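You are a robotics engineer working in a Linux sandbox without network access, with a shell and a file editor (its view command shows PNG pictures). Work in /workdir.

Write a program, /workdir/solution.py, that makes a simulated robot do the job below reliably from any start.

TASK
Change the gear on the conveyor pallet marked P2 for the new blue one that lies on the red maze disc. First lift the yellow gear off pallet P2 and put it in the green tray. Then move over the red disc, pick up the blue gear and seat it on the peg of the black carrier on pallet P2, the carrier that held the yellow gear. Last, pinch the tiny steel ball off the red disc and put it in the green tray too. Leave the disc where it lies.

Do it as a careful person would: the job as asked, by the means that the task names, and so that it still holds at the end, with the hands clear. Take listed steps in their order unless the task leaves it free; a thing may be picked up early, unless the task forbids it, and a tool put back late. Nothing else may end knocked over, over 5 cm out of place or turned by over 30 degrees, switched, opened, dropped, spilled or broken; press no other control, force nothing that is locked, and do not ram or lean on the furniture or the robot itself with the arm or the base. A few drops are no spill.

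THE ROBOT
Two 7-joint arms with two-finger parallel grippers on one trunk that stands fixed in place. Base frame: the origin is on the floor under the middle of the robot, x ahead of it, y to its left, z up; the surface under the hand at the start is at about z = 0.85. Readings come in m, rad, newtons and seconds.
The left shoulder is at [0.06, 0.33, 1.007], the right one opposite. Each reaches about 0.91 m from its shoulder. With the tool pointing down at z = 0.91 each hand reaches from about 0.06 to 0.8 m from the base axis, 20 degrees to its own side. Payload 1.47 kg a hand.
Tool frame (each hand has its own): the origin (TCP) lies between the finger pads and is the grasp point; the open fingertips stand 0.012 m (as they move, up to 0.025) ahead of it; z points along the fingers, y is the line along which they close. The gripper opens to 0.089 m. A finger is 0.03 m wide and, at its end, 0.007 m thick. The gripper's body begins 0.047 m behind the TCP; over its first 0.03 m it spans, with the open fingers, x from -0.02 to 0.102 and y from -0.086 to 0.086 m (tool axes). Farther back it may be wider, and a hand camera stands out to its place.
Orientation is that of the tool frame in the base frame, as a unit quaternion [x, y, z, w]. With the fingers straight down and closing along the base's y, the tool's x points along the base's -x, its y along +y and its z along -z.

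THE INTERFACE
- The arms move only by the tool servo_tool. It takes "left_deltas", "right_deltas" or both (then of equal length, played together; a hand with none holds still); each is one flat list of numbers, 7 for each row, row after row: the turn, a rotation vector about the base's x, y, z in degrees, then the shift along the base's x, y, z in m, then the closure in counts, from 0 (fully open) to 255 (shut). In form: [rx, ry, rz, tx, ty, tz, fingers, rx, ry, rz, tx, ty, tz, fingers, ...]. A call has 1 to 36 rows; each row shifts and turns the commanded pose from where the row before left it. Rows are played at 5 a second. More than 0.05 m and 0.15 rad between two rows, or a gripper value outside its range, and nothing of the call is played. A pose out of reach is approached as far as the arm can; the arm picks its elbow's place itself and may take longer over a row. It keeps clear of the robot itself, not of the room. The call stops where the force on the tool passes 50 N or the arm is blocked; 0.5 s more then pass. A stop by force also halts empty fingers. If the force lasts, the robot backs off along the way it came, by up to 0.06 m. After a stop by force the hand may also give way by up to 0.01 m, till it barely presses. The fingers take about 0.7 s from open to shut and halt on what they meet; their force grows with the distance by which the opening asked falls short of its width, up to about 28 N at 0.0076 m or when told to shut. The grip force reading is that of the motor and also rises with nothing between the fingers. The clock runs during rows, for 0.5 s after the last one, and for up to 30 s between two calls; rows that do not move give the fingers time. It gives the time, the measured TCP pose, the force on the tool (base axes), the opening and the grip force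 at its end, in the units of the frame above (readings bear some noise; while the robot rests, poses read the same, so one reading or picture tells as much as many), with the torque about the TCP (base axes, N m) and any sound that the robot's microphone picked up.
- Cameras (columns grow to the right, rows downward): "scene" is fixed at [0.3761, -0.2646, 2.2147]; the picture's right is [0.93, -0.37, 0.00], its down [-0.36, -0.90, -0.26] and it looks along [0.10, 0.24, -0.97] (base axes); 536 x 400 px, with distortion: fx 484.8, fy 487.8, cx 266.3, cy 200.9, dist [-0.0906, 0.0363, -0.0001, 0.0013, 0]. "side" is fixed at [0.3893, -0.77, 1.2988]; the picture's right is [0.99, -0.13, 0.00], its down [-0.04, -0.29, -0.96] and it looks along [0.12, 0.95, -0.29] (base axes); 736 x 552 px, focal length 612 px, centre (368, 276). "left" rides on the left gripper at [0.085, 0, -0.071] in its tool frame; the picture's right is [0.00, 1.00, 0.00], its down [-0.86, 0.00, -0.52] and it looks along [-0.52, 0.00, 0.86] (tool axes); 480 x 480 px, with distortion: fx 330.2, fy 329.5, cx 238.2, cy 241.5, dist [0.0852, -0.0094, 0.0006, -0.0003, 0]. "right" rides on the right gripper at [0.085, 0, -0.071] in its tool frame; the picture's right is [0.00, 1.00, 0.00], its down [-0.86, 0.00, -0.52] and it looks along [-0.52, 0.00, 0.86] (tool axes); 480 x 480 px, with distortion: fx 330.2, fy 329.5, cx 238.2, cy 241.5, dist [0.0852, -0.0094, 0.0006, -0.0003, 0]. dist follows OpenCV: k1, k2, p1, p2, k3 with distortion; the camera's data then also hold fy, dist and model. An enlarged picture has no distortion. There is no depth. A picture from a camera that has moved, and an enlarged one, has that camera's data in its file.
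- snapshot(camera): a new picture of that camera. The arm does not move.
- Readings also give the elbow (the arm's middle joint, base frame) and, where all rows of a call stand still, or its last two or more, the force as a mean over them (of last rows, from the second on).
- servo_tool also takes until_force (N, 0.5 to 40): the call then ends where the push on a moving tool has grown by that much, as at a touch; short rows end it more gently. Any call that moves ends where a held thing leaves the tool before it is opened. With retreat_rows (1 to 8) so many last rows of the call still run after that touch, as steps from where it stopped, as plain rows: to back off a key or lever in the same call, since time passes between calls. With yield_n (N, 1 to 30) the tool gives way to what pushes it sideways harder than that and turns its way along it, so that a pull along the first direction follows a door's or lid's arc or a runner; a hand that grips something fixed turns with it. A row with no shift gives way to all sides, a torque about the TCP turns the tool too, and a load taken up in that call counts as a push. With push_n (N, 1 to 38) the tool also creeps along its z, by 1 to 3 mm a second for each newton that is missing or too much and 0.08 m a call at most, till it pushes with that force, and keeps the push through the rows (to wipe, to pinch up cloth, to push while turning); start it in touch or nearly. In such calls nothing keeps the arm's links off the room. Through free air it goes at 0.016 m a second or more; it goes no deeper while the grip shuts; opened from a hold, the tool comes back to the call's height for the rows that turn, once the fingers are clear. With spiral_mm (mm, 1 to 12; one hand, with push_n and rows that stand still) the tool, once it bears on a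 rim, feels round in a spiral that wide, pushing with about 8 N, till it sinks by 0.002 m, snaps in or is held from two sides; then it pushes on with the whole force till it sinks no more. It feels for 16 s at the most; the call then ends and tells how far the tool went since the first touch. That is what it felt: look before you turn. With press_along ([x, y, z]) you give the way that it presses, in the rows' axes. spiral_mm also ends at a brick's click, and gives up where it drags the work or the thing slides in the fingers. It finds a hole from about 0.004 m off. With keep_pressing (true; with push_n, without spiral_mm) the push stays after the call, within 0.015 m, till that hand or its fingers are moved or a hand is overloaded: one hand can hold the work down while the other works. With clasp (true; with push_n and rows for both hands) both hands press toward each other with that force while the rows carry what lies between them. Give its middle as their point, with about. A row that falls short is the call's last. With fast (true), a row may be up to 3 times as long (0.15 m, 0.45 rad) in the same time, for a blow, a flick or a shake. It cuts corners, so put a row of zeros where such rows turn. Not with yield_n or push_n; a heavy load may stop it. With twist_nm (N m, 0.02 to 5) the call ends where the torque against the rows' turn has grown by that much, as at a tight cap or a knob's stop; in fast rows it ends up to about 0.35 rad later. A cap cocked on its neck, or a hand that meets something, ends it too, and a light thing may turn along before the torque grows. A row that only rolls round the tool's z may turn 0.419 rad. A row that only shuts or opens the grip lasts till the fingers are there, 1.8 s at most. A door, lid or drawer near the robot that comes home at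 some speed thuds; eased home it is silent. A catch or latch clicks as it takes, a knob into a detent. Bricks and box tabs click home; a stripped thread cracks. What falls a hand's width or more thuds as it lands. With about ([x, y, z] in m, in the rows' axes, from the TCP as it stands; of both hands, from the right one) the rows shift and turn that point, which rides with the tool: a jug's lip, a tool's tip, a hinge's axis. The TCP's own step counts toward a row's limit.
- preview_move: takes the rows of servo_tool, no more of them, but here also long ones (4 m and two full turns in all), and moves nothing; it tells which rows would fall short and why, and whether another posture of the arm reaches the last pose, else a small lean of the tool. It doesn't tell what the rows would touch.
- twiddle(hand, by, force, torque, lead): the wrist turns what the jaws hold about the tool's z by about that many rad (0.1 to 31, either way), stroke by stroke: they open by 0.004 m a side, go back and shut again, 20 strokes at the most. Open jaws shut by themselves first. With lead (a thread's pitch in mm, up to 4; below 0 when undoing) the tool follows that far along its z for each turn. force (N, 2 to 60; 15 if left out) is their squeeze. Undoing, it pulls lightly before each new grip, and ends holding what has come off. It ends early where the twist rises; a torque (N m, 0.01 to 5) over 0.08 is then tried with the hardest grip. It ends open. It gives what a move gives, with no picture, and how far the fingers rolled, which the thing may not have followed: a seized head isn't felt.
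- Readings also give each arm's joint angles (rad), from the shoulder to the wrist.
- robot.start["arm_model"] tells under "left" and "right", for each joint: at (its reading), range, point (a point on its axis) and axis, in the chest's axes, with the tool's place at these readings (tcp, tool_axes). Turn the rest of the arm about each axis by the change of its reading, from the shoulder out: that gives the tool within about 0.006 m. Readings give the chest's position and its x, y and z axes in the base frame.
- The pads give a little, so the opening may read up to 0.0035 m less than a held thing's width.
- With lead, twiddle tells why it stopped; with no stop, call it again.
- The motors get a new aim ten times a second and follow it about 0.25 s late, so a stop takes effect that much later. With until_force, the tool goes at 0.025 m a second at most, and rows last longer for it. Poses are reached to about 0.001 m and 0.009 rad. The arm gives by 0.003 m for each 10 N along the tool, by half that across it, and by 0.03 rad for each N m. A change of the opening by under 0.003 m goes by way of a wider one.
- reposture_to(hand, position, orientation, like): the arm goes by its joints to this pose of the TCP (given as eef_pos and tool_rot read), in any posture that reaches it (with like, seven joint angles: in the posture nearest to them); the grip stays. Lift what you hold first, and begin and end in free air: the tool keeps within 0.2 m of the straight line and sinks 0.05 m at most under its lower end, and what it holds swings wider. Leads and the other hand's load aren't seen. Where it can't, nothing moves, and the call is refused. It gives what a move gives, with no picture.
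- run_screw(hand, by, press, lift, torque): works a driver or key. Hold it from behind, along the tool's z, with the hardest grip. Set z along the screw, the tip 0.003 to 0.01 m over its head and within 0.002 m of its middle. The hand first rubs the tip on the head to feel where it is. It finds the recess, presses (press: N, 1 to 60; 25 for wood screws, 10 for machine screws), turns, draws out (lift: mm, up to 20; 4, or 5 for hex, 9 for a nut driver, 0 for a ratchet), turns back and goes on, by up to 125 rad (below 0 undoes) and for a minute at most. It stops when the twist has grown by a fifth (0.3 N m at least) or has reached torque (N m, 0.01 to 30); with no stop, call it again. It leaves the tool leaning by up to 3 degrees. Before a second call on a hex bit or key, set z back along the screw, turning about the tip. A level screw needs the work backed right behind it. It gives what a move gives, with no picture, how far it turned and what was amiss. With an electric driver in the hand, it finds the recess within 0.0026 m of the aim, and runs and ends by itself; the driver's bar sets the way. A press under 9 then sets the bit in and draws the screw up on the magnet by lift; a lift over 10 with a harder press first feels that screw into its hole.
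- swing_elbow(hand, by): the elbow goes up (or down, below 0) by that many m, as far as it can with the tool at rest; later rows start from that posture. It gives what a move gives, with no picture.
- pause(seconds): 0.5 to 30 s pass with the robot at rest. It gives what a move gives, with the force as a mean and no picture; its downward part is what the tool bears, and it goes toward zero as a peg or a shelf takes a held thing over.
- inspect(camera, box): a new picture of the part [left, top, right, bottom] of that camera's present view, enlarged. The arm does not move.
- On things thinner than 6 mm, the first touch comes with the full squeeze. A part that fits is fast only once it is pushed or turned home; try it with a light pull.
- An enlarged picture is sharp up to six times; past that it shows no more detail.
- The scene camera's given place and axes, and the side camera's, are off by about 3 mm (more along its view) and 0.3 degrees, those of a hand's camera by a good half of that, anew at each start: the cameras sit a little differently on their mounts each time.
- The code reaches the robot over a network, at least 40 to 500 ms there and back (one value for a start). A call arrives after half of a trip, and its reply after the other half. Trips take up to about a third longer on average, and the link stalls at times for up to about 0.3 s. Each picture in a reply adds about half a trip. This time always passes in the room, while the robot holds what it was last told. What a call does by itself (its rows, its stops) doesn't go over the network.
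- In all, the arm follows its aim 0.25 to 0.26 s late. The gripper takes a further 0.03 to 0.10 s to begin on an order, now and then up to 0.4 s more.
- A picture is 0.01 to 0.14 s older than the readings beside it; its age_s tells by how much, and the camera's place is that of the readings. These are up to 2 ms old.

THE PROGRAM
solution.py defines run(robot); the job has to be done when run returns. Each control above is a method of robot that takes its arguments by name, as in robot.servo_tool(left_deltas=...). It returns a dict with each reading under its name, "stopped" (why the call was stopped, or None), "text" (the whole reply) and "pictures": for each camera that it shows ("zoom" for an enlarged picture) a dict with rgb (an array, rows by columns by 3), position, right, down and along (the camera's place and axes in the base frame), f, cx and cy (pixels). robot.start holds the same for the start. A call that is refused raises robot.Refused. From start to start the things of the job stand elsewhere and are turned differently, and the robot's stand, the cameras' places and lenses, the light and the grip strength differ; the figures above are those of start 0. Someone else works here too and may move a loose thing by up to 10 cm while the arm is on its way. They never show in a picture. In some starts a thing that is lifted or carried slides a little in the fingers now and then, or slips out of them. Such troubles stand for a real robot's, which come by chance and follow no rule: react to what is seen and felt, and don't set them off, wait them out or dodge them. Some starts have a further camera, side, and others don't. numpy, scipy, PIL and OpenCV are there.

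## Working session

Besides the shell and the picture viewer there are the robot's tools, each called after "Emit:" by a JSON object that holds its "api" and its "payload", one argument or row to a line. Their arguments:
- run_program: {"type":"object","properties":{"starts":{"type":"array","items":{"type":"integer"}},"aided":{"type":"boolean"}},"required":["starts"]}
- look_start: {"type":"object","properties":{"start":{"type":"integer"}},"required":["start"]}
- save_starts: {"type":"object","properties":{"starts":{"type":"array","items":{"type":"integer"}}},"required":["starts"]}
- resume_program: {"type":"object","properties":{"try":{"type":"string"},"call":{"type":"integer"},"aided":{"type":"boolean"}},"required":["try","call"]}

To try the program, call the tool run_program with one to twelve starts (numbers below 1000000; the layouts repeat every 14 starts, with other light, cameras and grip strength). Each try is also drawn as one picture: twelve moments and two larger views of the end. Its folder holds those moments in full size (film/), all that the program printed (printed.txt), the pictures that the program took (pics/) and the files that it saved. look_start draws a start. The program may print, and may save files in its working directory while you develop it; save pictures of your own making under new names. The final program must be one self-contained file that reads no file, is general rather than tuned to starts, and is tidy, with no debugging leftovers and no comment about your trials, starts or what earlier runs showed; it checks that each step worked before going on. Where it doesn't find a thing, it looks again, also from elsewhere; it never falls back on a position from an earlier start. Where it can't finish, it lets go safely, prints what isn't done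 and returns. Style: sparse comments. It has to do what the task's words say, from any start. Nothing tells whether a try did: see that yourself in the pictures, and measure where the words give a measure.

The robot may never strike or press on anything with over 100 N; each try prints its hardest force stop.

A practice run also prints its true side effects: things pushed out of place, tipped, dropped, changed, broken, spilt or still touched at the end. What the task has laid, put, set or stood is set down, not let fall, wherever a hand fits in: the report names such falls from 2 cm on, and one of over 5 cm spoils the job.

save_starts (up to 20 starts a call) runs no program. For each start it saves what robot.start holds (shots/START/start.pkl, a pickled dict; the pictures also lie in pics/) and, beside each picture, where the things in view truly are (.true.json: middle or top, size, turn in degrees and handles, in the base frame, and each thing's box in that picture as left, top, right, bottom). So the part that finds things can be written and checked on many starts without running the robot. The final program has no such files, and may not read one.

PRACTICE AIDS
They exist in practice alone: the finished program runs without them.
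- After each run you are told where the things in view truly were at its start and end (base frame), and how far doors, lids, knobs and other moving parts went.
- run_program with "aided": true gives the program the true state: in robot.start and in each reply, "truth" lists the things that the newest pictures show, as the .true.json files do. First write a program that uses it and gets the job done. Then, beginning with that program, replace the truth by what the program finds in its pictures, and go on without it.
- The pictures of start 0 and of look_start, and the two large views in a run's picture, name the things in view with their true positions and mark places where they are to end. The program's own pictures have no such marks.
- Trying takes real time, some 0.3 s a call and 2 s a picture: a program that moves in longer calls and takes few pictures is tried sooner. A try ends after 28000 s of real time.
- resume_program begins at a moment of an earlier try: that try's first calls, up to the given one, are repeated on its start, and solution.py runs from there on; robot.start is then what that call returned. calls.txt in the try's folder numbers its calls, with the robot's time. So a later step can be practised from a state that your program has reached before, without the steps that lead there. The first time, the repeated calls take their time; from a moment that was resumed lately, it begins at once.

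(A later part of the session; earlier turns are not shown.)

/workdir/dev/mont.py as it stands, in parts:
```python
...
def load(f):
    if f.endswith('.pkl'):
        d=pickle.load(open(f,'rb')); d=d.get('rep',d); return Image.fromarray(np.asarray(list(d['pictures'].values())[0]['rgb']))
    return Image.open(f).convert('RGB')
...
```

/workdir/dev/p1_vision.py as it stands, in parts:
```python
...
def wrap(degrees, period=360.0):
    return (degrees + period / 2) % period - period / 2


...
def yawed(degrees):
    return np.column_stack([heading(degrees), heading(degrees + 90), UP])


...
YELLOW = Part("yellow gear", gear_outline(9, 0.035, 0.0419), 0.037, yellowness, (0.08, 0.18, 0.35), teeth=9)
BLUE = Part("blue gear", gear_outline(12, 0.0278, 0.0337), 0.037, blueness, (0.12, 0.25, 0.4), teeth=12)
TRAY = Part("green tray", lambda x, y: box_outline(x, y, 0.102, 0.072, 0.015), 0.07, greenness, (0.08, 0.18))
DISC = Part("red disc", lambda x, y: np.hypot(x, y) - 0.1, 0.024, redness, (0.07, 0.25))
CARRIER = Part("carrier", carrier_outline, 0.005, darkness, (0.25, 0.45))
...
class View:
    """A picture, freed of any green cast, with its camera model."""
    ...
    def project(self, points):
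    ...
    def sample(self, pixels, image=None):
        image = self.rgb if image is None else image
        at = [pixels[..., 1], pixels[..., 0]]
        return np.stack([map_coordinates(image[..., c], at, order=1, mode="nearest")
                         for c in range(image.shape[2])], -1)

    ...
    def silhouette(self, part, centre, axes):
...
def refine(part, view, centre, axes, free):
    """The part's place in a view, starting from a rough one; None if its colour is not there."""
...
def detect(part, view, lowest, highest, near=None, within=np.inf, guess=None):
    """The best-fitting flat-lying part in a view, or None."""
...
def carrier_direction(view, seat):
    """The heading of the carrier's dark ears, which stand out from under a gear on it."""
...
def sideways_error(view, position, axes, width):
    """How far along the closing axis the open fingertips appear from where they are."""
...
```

```bash
cd /workdir; cat > dev/t_hand.py <<'E'
import sys,pickle,json,glob,time
exec(open('dev/p1_vision.py').read())
tiles=[]
def draw(v,th):
    im=np.clip(v.rgb,0,255).astype(np.uint8).copy()
    if th is not None:
        c=v.silhouette(th.part,th.centre,th.axes).astype(int); im[c[::2,1],c[::2,0]]=(255,0,255)
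    tiles.append(im)
N={YELLOW:'9-tooth gear',BLUE:'12-tooth gear',TRAY:'passed-parts tray',DISC:'maze disc',CARRIER:'carrier'}
for f,part,mode in (('003_start3/y',YELLOW,0),('004_start0/y0',YELLOW,0),('004_start0/y1',YELLOW,0),('004_start0/y4',YELLOW,1),('004_start0/y7',YELLOW,1),('004_start0/y10',YELLOW,0),
   ('003_start3/g',BLUE,0),('005_start0/b0',BLUE,0),('005_start0/b1',BLUE,1),('005_start0/b4',BLUE,1),('005_start0/b7',BLUE,0),
   ('004_start0/y6',TRAY,0),('004_start0/y7',TRAY,1),('004_start0/y10',TRAY,0),('005_start0/c6',TRAY,1),('003_start3/g',DISC,0),('005_start0/b0',DISC,0),('004_start0/y5',CARRIER,1)):
    d=pickle.load(open(f'runs/{f}.pkl','rb')); rep=d.get('rep',d); v=View(rep['pictures']['right']); T={t['name']:t for t in rep['truth']}[N[part]]
    c=np.array(T.get('centre',T.get('top'))); t0=time.time()
    if part is CARRIER: c[2]-=.0025
    if mode==0:
        th=detect(part,v,*((.86,1.04) if part.teeth else (c[2],c[2])))
    else: th=refine(part,v,c+[.004,-.003,0.003*bool(part.teeth)],yawed(T['yaw']+3),range(6) if part.teeth else (0,1,5))
    e=''
    if 'last' in d and d['last']['right_gripper_width']>.088:
        L=d['last']; e=sideways_error(v,np.array(L['right_eef_pos']),Rotation.from_quat(L['right_tool_rot']).as_matrix(),L['right_gripper_width'])
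    print(f,part.name,None if th is None else (np.round((th.centre-c)*1e3,1).tolist(),round(wrap(th.yaw-T['yaw'],360/(part.teeth or 2)),1),'lean',round(th.lean,1),round(th.support,2)),e,f'{time.time()-t0:.1f}s')
    if part is YELLOW and mode==0 and th.centre[2]>1: print('    dir',carrier_direction(v,th.centre-[0,0,.0185]))
    draw(v,th)
cv2.imwrite('pics/a.png',cv2.resize(np.vstack([np.hstack(tiles[i:i+6]) for i in range(0,18,6)]),None,fx=.75,fy=.75,interpolation=cv2.INTER_AREA)[...,::-1])
E
python3 dev/t_hand.py | sed 's/np.float64//g'
```

```text
003_start3/y yellow gear ([-0.5, 0.4, 0.6], (0.1), 'lean', (0.0), (0.91)) 0.000750000000000015 0.9s
    dir -89.849348075521
004_start0/y0 yellow gear ([0.2, 1.2, -1.8], (-0.1), 'lean', (0.0), (0.93)) None 0.9s
    dir 89.442987637908
004_start0/y1 yellow gear ([0.3, 1.2, -2.1], (-0.1), 'lean', (0.0), (0.98)) None 0.8s
    dir -89.73572146751967
004_start0/y4 yellow gear ([0.4, 1.2, -2.7], (-0.1), 'lean', (0.7), (0.8))  0.3s
004_start0/y7 yellow gear ([0.0, 0.6, -2.2], (-0.2), 'lean', (0.5), (0.75))  0.4s
004_start0/y10 yellow gear ([0.2, 0.4, -3.1], (-0.2), 'lean', (0.0), (0.83)) None 1.9s
003_start3/g blue gear ([-0.0, -0.1, 0.8], (0.1), 'lean', (0.0), (0.86)) 0.0006500000000000147 0.2s
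005_start0/b0 blue gear ([0.8, 0.4, -2.1], (-0.2), 'lean', (0.0), (0.8)) None 0.3s
005_start0/b1 blue gear ([1.0, 0.5, -1.9], (-0.3), 'lean', (0.2), (0.73))  0.5s
005_start0/b4 blue gear ([1.0, 1.1, -2.5], (-0.5), 'lean', (0.2), (0.82))  0.4s
005_start0/b7 blue gear ([0.5, 0.6, -1.0], (0.3), 'lean', (0.0), (0.78))  0.4s
004_start0/y6 green tray ([-1.2, -1.6, 0.0], (-0.4), 'lean', (0.0), (0.48))  0.2s
004_start0/y7 green tray ([1.2, 2.1, 0.0], (-0.4), 'lean', (0.0), (0.54))  0.2s
004_start0/y10 green tray ([-0.1, 2.4, 0.0], (-0.4), 'lean', (0.0), (0.54)) None 0.1s
005_start0/c6 green tray ([-0.2, -0.9, 0.0], (-0.5), 'lean', (0.0), (0.34))  0.1s
003_start3/g red disc ([-4.8, 0.8, 0.0], (-25.4), 'lean', (0.0), (0.27)) 0.0006500000000000147 0.2s
005_start0/b0 red disc ([20.7, 7.7, 0.0], (-41.8), 'lean', (0.0), (0.11)) None 0.8s
004_start0/y5 carrier ([-0.4, 0.1, 0.0], (-0.1), 'lean', (0.0), (0.99))  0.2s
```

View /workdir/pics/a.png

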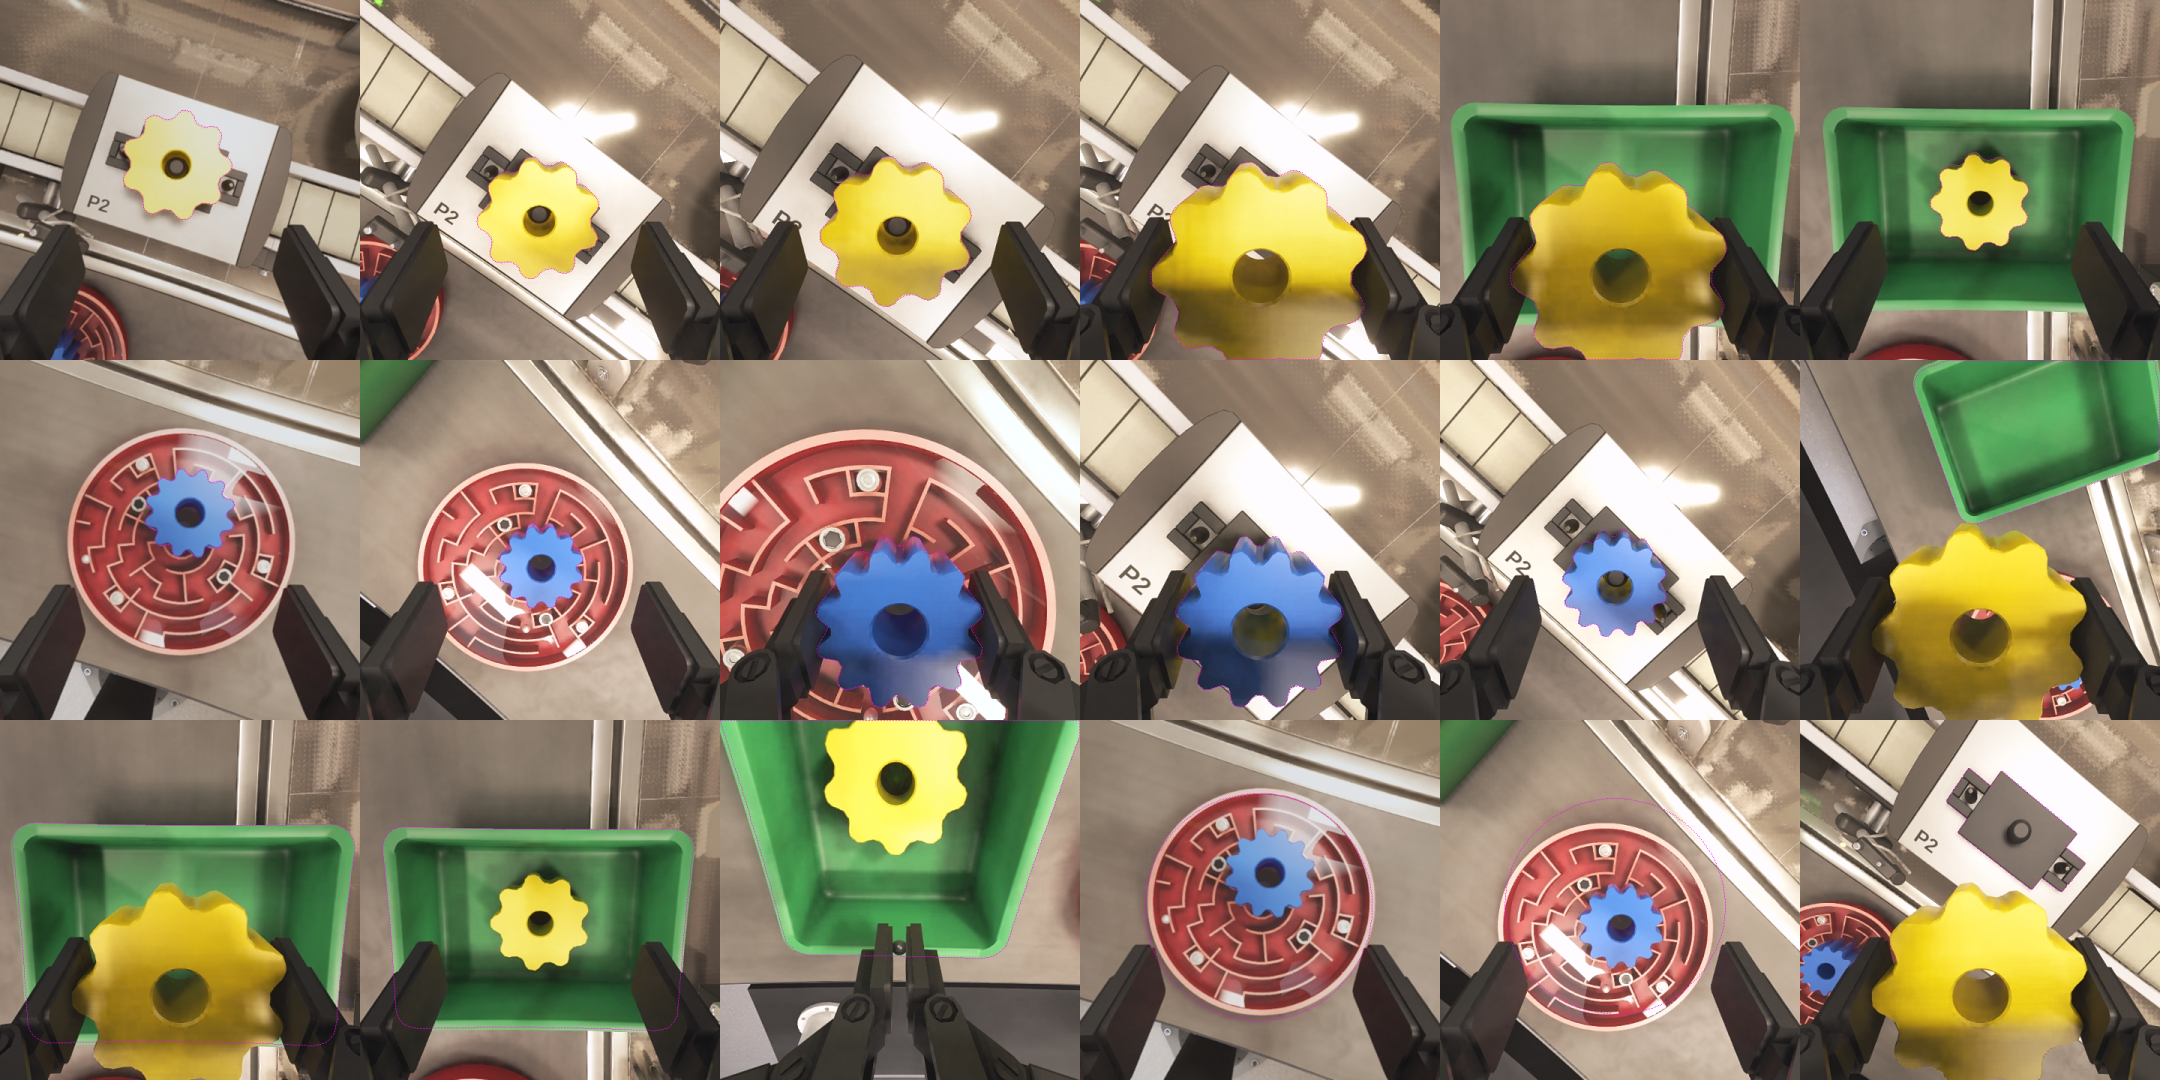

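```bash
cd /workdir; sed -i 's/box_outline(x, y, 0.102, 0.072, 0.015)/box_outline(x, y, 0.1, 0.07, 0.013)/' dev/p1_vision.py; python3 dev/t_hand.py | sed 's/np.float64//g' | grep tray; cat > dev/t_side.py <<'E'
import sys,pickle,json,glob,time
exec(open('dev/p1_vision.py').read())
def se(view, position, axes, width):
    shifts = np.arange(-0.005, 0.00501, 0.0001)
    found = []
    for side in (-1, 1):
        tip = np.array([[x, side * (width / 2 + 0.001), 0.012] for x in np.linspace(-0.009, 0.009, 15)])
        pixels = view.project(position + (tip + shifts[:, None, None] * [0, 1, 0]) @ axes.T)
        shade = np.log(view.sample(pixels).mean(-1) + 20)
        step = side * np.median(shade[:-6] - shade[6:], axis=1)
        found.append((round(float(shifts[3 + step.argmax()]*1e3),1),round(float(step.max()),2)))
    return found
for f in ('004_start0/y0','004_start0/y1','004_start0/y10','005_start0/b0','003_start3/y','003_start3/g'):
    d=pickle.load(open(f'runs/{f}.pkl','rb')); L=d['last']
    print(f,se(View(d['rep']['pictures']['right']),np.array(L['right_eef_pos']),Rotation.from_quat(L['right_tool_rot']).as_matrix(),L['right_gripper_width']))
for s in range(12):
    L=pickle.load(open(f'shots/{s}/start.pkl','rb'))
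    print(s,[se(View(L['pictures'][h]),np.array(L[h+'_eef_pos']),Rotation.from_quat(L[h+'_tool_rot']).as_matrix(),L[h+'_gripper_width']) for h in('left','right')])
E
python3 dev/t_side.py
```

```text
004_start0/y6 green tray ([-3.2, -3.6, 0.0], (-0.4), 'lean', (0.0), (0.5))  0.1s
004_start0/y7 green tray ([3.3, 4.1, 0.0], (-0.4), 'lean', (0.0), (0.48))  0.1s
004_start0/y10 green tray ([-2.1, 4.4, 0.0], (-0.4), 'lean', (0.0), (0.48)) None 0.1s
005_start0/c6 green tray ([-2.2, -2.8, 0.0], (-0.5), 'lean', (0.0), (0.32))  0.1s
004_start0/y0 [(1.9, 0.6), (-1.1, 0.59)]
004_start0/y1 [(1.5, 1.13), (-1.4, 1.12)]
004_start0/y10 [(2.3, 0.07), (-3.4, 0.05)]
005_start0/b0 [(2.4, 0.49), (-1.3, 0.85)]
003_start3/y [(0.7, 0.26), (0.8, 0.8)]
003_start3/g [(0.7, 0.49), (0.6, 0.8)]
0 [[(-0.6, 0.35), (1.9, 0.58)], [(2.2, 0.92), (-1.0, 0.79)]]
1 [[(-0.6, 0.52), (0.5, 0.57)], [(-0.2, 0.76), (-0.5, 0.58)]]
2 [[(-0.9, 0.49), (1.2, 0.58)], [(-0.9, 0.39), (0.4, 0.37)]]
3 [[(0.1, 0.65), (-0.4, 0.66)], [(-0.5, 0.63), (-0.6, 0.41)]]
4 [[(2.1, 0.69), (0.8, 0.5)], [(0.4, 0.87), (-0.8, 0.35)]]
5 [[(0.3, 0.4), (-1.2, 0.61)], [(-3.4, 0.41), (-0.5, 0.48)]]
6 [[(1.0, 0.51), (0.2, 0.55)], [(0.6, 0.46), (-1.7, 0.7)]]
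7 [[(-2.5, 0.67), (-1.8, 0.57)], [(0.8, 0.64), (-2.7, 0.5)]]
8 [[(-2.0, 1.0), (-1.9, 0.61)], [(1.7, 0.54), (1.8, 0.92)]]
9 [[(-3.7, 0.64), (-2.5, 0.31)], [(1.0, 0.65), (1.5, 0.92)]]
10 [[(1.0, 0.3), (-1.6, 0.36)], [(0.1, 0.56), (1.3, 0.23)]]
11 [[(-2.2, 0.62), (-0.8, 0.5)], [(-0.6, 0.72), (-2.1, 0.65)]]
```

```bash
cd /workdir && ls -la . dev runs && cat dev/p1_vision.py
```

```text
.:
total 40
drwxr-xr-x  7 agent agent 4096 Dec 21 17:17 .
drwxr-xr-x 22 root  root  4096 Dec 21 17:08 ..
drwxr-xr-x  2 agent agent 4096 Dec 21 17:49 dev
drwxr-xr-x  2 agent agent 4096 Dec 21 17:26 pics
drwxr-xr-x  7 agent agent 4096 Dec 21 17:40 runs
drwxr-xr-x 36 agent agent 4096 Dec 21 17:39 shots
-rw-r--r--  1 agent agent 4490 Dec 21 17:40 solution.py
drwxr-xr-x  3 agent agent 4096 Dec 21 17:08 start0
-rw-r--r--  1 agent agent  739 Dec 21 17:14 summ.py

dev:
total 48
drwxr-xr-x 2 agent agent  4096 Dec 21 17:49 .
drwxr-xr-x 7 agent agent  4096 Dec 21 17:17 ..
-rw-r--r-- 1 agent agent  3214 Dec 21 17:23 lib0.py
-rw-r--r-- 1 agent agent   619 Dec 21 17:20 mont.py
-rw-r--r-- 1 agent agent 15010 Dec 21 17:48 p1_vision.py
-rw-r--r-- 1 agent agent   798 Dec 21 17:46 t_crop.py
-rw-r--r-- 1 agent agent  2057 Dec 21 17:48 t_hand.py
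-rw-r--r-- 1 agent agent  1069 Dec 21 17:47 t_scene.py
-rw-r--r-- 1 agent agent  1192 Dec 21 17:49 t_side.py

runs:
total 28
drwxr-xr-x 7 agent agent 4096 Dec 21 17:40 .
drwxr-xr-x 7 agent agent 4096 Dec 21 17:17 ..
drwxr-xr-x 4 agent agent 4096 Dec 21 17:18 002_start3
drwxr-xr-x 4 agent agent 4096 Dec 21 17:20 003_start3
drwxr-xr-x 4 agent agent 4096 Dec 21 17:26 004_start0
drwxr-xr-x 4 agent agent 4096 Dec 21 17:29 005_start0
drwxr-xr-x 4 agent agent 4096 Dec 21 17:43 007_start0
"""Swap the yellow gear on pallet P2 for the blue one, then clear the steel ball into the green tray."""
from collections import namedtuple

import cv2
import numpy as np
from scipy.ndimage import map_coordinates
from scipy.optimize import least_squares
from scipy.spatial.transform import Rotation

UP = np.array([0.0, 0.0, 1.0])
BENCH = 0.85
CONVEYOR_ABOVE_BENCH = 0.16
BALL_RADIUS = 0.004
PEG_HEIGHT = 0.02
PIN_OFFSET, PIN_HEIGHT = 0.048, 0.016
TRAY_FLOOR = 0.004


class Trouble(Exception):
    """A step did not work; it may be tried again."""


def wrap(degrees, period=360.0):
    return (degrees + period / 2) % period - period / 2


def heading(degrees):
    return np.array([np.cos(np.radians(degrees)), np.sin(np.radians(degrees)), 0.0])


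def azimuth(vector):
    return np.degrees(np.arctan2(vector[1], vector[0]))


def yawed(degrees):
    return np.column_stack([heading(degrees), heading(degrees + 90), UP])


def apart(a, b):
    return float(np.hypot(a[0] - b[0], a[1] - b[1]))


def spread(items, count):
    return items[::max(1, int(np.ceil(len(items) / count)))]


# ---------------------------------------------------------------- the things

class Part:
    """A prism: `outline` is the signed distance to its plan, `tint` how much a pixel has its colour."""

    def __init__(self, name, outline, height, tint, levels, teeth=0):
        self.name, self.outline, self.height = name, outline, height
        self.tint, self.levels, self.teeth = tint, levels, teeth
        turns = np.linspace(0, 2 * np.pi, 216, endpoint=False)
        ways = np.column_stack([np.cos(turns), np.sin(turns)])
        steps = np.arange(0, 0.15, 0.0001)
        reach = steps[(outline(ways[:, :1] * steps, ways[:, 1:] * steps) > 0).argmax(1)]
        self.radius = reach.max()
        self.rims = np.array([np.column_stack([ways * reach[:, None], np.full(len(ways), z)])
                              for z in (-height / 2, height / 2)])


def gear_outline(teeth, root, tip):
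    phase = np.linspace(0, 0.5, 51)
    profile = root + (tip - root) * np.interp(phase, np.linspace(0, 0.5, 6), [1, 0.97, 0.7, 0.27, 0.02, 0])
    flank = 1 / np.hypot(1, np.gradient(profile, phase * 2 * np.pi / teeth) / profile)

    def outline(x, y):
        at = np.abs(wrap(np.arctan2(y, x) * teeth / (2 * np.pi), 1.0))
        return (np.hypot(x, y) - np.interp(at, phase, profile)) * np.interp(at, phase, flank)
    return outline


def box_outline(x, y, half_x, half_y, corner=0.0):
    dx, dy = np.abs(x) - half_x + corner, np.abs(y) - half_y + corner
    return np.hypot(np.maximum(dx, 0), np.maximum(dy, 0)) + np.minimum(np.maximum(dx, dy), 0) - corner


def carrier_outline(x, y):
    return np.minimum(box_outline(x, y, 0.04, 0.0295), box_outline(x, y, 0.062, 0.0155))


def yellowness(r, g, b):
    return (2 * g - r - b - 4 * np.maximum(g - r, 0)) / (r + 25)


def blueness(r, g, b):
    return (b - r) / (b + 25)


def greenness(r, g, b):
    return (g - np.maximum(r, b)) / (g + 25)


def redness(r, g, b):
    return (r - g - np.abs(g - b)) / (r + 25)


def darkness(r, g, b):
    return 1 - g / np.percentile(g, 85)


YELLOW = Part("yellow gear", gear_outline(9, 0.035, 0.0419), 0.037, yellowness, (0.08, 0.18, 0.35), teeth=9)
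BLUE = Part("blue gear", gear_outline(12, 0.0278, 0.0337), 0.037, blueness, (0.12, 0.25, 0.4), teeth=12)
TRAY = Part("green tray", lambda x, y: box_outline(x, y, 0.1, 0.07, 0.013), 0.07, greenness, (0.08, 0.18))
DISC = Part("red disc", lambda x, y: np.hypot(x, y) - 0.1, 0.024, redness, (0.07, 0.25))
CARRIER = Part("carrier", carrier_outline, 0.005, darkness, (0.25, 0.45))


class Thing(namedtuple("Thing", "part centre axes support")):
    """A part in its place; `support` is the share of its outline that the picture bore out."""

    @property
    def yaw(self):
        return azimuth(self.axes[:, 0])

    @property
    def lean(self):
        return np.degrees(np.arccos(min(1.0, abs(self.axes[2, 2]))))

    @property
    def half_height(self):
        lean = np.radians(self.lean)
        return self.part.height / 2 * np.cos(lean) + self.part.radius * np.sin(lean)

    @property
    def foot(self):
        return self.centre[2] - self.half_height

    @property
    def top(self):
        return self.centre[2] + self.half_height

    def outside(self, points):
        local = (np.asarray(points) - self.centre) @ self.axes
        return self.part.outline(local[..., 0], local[..., 1])


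# ---------------------------------------------------------------- seeing

class View:
    """A picture, freed of any green cast, with its camera model."""

    def __init__(self, picture, shift=0.0):
        rgb = np.array(picture["rgb"], np.float32)
        pixels = rgb[::4, ::4].reshape(-1, 3)
        grey = pixels[(np.ptp(pixels, axis=1) < 0.35 * pixels.max(1)) & (pixels.max(1) > 50) & (pixels.max(1) < 245)]
        if len(grey) > 0.1 * len(pixels):
            rgb[..., 1] *= np.median((grey[:, 0] + grey[:, 2]) / (2 * grey[:, 1]))
        self.rgb = rgb
        self.position = np.asarray(picture["position"], float) + shift
        self.axes = np.column_stack([picture[name] for name in ("right", "down", "along")])
        self.f = picture["f"]
        self.matrix = np.array([[self.f, 0, picture["cx"]], [0, picture.get("fy", self.f), picture["cy"]], [0, 0, 1.0]])
        self.dist = np.asarray(picture.get("dist", np.zeros(5)), float)

    def project(self, points):
        local = (np.asarray(points) - self.position) @ self.axes
        x, y = local[..., 0] / local[..., 2], local[..., 1] / local[..., 2]
        k1, k2, p1, p2, k3 = self.dist
        r2 = np.minimum(x * x + y * y, 2.0)
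        gain = 1 + r2 * (k1 + r2 * (k2 + r2 * k3))
        bent = np.stack([x * gain + 2 * p1 * x * y + p2 * (r2 + 2 * x * x),
                         y * gain + p1 * (r2 + 2 * y * y) + 2 * p2 * x * y], -1)
        return bent * np.diag(self.matrix)[:2] + self.matrix[:2, 2]

    def rays(self, pixels):
        flat = cv2.undistortPoints(np.asarray(pixels, float).reshape(-1, 1, 2), self.matrix, self.dist)[:, 0]
        rays = np.column_stack([flat, np.ones(len(flat))]) @ self.axes.T
        return rays / np.linalg.norm(rays, axis=1, keepdims=True)

    def on_level(self, pixels, z):
        rays = self.rays(pixels)
        return self.position + rays * ((z - self.position[2]) / np.minimum(rays[:, 2:], -1e-3))

    def scale(self, point):
        """Pixels per metre at a point."""
        return self.f / np.linalg.norm(point - self.position)

    def sees(self, pixels, border=2):
        return np.all((pixels >= border) & (pixels <= np.array(self.rgb.shape[1::-1]) - 1 - border), axis=-1)

    def sample(self, pixels, image=None):
        image = self.rgb if image is None else image
        at = [pixels[..., 1], pixels[..., 0]]
        return np.stack([map_coordinates(image[..., c], at, order=1, mode="nearest")
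                         for c in range(image.shape[2])], -1)

    def tint(self, part):
        return part.tint(*cv2.split(cv2.GaussianBlur(self.rgb, (0, 0), 0.7)))

    def blobs(self, part):
        """The outer contours of the patches that have the part's colour."""
        tint, found = self.tint(part), []
        for level in part.levels:
            mask = cv2.morphologyEx((tint > level).astype(np.uint8), cv2.MORPH_CLOSE, np.ones((3, 3), np.uint8))
            contours, family = cv2.findContours(mask, cv2.RETR_CCOMP, cv2.CHAIN_APPROX_NONE)
            found += [c[:, 0].astype(float) for i, c in enumerate(contours) if len(c) > 30 and family[0, i, 3] < 0]
        return found

    def silhouette(self, part, centre, axes):
        rims = np.clip(self.project(centre + part.rims @ axes.T), -2000, 2000)
        rims = np.round(rims * 16).astype(np.int32)
        mask = np.zeros(self.rgb.shape[:2], np.uint8)
        walls = np.stack([rims[0], rims[1], np.roll(rims[1], 1, 0), np.roll(rims[0], 1, 0)], 1)
        for polygon in [*rims, *walls]:
            cv2.fillPoly(mask, [polygon], 1, shift=4)
        contours = cv2.findContours(mask, cv2.RETR_EXTERNAL, cv2.CHAIN_APPROX_NONE)[0]
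        return max(contours, key=len)[:, 0].astype(float) if contours else np.zeros((0, 2))

    def edges(self, part, contour, reach=3):
        """Sharp colour edges beside a contour that have more of the part's colour on their inside."""
        tangent = np.roll(contour, -3, 0) - np.roll(contour, 3, 0)
        outward = tangent[:, ::-1] * [-1, 1] / (np.linalg.norm(tangent, axis=1, keepdims=True) + 1e-9)
        steps = np.arange(-reach - 1, reach + 1.1, 0.5)
        colours = self.sample(contour[:, None] + steps[:, None] * outward[:, None])
        slope = np.linalg.norm(colours[:, 2:] - colours[:, :-2], axis=2)
        steps, peak = steps[1:-1], slope.max(1)
        at = steps[slope.argmax(1)]
        weight = np.maximum(slope - 0.5 * peak[:, None], 0) * (np.abs(steps - at[:, None]) < 1.6) + 1e-9
        edge = contour + outward * (weight @ steps / weight.sum(1))[:, None]
        tint = self.tint(part)[..., None]
        inner, outer = (self.sample(edge + 2 * side * outward, tint)[:, 0] for side in (-1, 1))
        sharp = (peak > np.maximum(8, 2.5 * slope.min(1))) & (np.abs(at) < reach)
        return edge[sharp & (inner - outer > 0.4 * part.levels[0]) & self.sees(contour, 4)]


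def graze(part, centre, axes, origin, rays):
    """By how far each ray misses the part: 0 on its silhouette."""
    start, way = (origin - centre) @ axes, rays @ axes
    nearest = -way @ start
    faces = (np.array([[-0.5], [0.5]]) * part.height - start[2]) / np.where(abs(way[:, 2]) < 1e-6, 1e-6, way[:, 2])
    ends = np.clip(faces, nearest - 1.3 * part.radius, nearest + 1.3 * part.radius)
    points = start + np.linspace(ends[0], ends[1], 9)[..., None] * way
    miss = part.outline(points[..., 0], points[..., 1])
    beyond = np.abs(points[..., 2]) - part.height / 2
    miss = np.where(beyond > 1e-6, np.maximum(miss, beyond), miss)
    return miss.min(0)


def fit(part, view, edge, centre, axes, free, softness):
    """Fit the part's silhouette to edge pixels; `free` picks from shifts x, y, z and turns about x, y, z."""
    rays, scale = view.rays(spread(edge, 300)), view.scale(centre)

    def place(values):
        change = np.zeros(6)
        change[list(free)] = values
        return centre + change[:3], Rotation.from_rotvec(change[3:] / part.radius).as_matrix() @ axes

    solved = least_squares(lambda values: graze(part, *place(values), view.position, rays) * scale,
                           np.zeros(len(free)), loss="cauchy", f_scale=softness, x_scale=0.001, max_nfev=25)
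    return place(solved.x)


def refine(part, view, centre, axes, free):
    """The part's place in a view, starting from a rough one; None if its colour is not there."""
    size = part.radius * view.scale(centre)
    edge = np.vstack([view.edges(part, contour) for contour in view.blobs(part)] + [np.zeros((0, 2))])
    if len(edge):
        edge = edge[np.abs(graze(part, centre, axes, view.position, view.rays(edge))) < 0.35 * min(part.radius, 0.06)]
    if len(edge) < 15:
        return None
    if part.teeth:
        rays = view.rays(spread(edge, 150))
        starts = [fit(part, view, spread(edge, 100), centre, axes @ yawed(turn), (0, 1, 5), max(1.0, 0.04 * size))
                  for turn in np.arange(3) * 120.0 / part.teeth]
        centre, axes = min(starts, key=lambda s: np.minimum(abs(graze(part, *s, view.position, rays)), 0.003).sum())
    centre, axes = fit(part, view, edge, centre, axes, free, max(1.0, 0.02 * size))
    for reach in (max(2, min(5, size / 15)), 2):
        contour = view.silhouette(part, centre, axes)
        edge = view.edges(part, contour, reach) if len(contour) > 30 else []
        if len(edge) < 15:
            return None
        centre, axes = fit(part, view, edge, centre, axes, free, 0.6)
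    miss = np.abs(graze(part, centre, axes, view.position, view.rays(edge))) * view.scale(centre)
    return Thing(part, centre, axes, np.sum(miss < max(0.8, 0.01 * size)) / len(contour))


def rough_places(part, view, lowest, highest):
    """Where patches of the part's colour and size lie, for a middle between two heights."""
    places = []
    for contour in view.blobs(part):
        (x, y), radius = cv2.minEnclosingCircle(contour.astype(np.float32))
        ray = view.rays([[x, y]])[0]
        size = np.arccos(np.clip(view.rays(contour) @ ray, -1, 1)).max()
        z = np.clip(view.position[2] + ray[2] * part.radius / np.sin(size), lowest, highest)
        centre = view.on_level([[x, y]], z)[0]
        if not 0.6 < size * np.linalg.norm(centre - view.position) / part.radius < 1.45:
            continue
        rim = view.on_level(contour, z + part.height / 2)
        middle, sides, turn = cv2.minAreaRect((rim[:, :2] * 1000).astype(np.float32))
        if not part.teeth:
            centre = np.array([middle[0] / 1000, middle[1] / 1000, z])
        if all(apart(centre, other) > 0.1 * part.radius for other, _ in places):
            places.append((centre, yawed(turn + 90 * (sides[0] < sides[1]))))
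    return places


def detect(part, view, lowest, highest, near=None, within=np.inf, guess=None):
    """The best-fitting flat-lying part in a view, or None."""
    places = [] if guess is None else [(guess.centre, yawed(guess.yaw))]
    places += [place for place in rough_places(part, view, lowest, highest)
               if near is None or apart(place[0], near) < within]
    best = None
    for centre, axes in places:
        close_up = part.radius * view.scale(centre) > 35 and highest > lowest
        thing = refine(part, view, centre, axes, (0, 1, 2, 5) if close_up else (0, 1, 5))
        if thing and (best is None or thing.support > best.support):
            best = thing
        if best and best.support > 0.8:
            break
    return best


def carrier_direction(view, seat):
    """The heading of the carrier's dark ears, which stand out from under a gear on it."""
    turns = np.radians(np.arange(0, 360, 3.0))
    ring = np.stack([np.cos(turns), np.sin(turns), 0 * turns], -1)
    bright = view.sample(view.project(seat + np.linspace(0.052, 0.06, 5)[:, None, None] * ring)).max(-1)
    dark = np.maximum(0.7 * np.percentile(bright, 70) - bright, 0).sum(0)
    return np.degrees(np.angle(dark @ np.exp(2j * turns))) / 2


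def sideways_error(view, position, axes, width):
    """How far along the closing axis the open fingertips appear from where they are."""
    shifts = np.arange(-0.005, 0.00501, 0.0001)
    found = []
    for side in (-1, 1):
        tip = np.array([[x, side * (width / 2 + 0.001), 0.012] for x in np.linspace(-0.009, 0.009, 15)])
        pixels = view.project(position + (tip + shifts[:, None, None] * [0, 1, 0]) @ axes.T)
        shade = np.log(view.sample(pixels).mean(-1) + 20)
        step = side * np.median(shade[:-6] - shade[6:], axis=1)
        if step.max() < 0.12:
            return None
        found.append(shifts[3 + step.argmax()])
    return float(np.mean(found)) if abs(found[0] - found[1]) < 0.0015 else None
```

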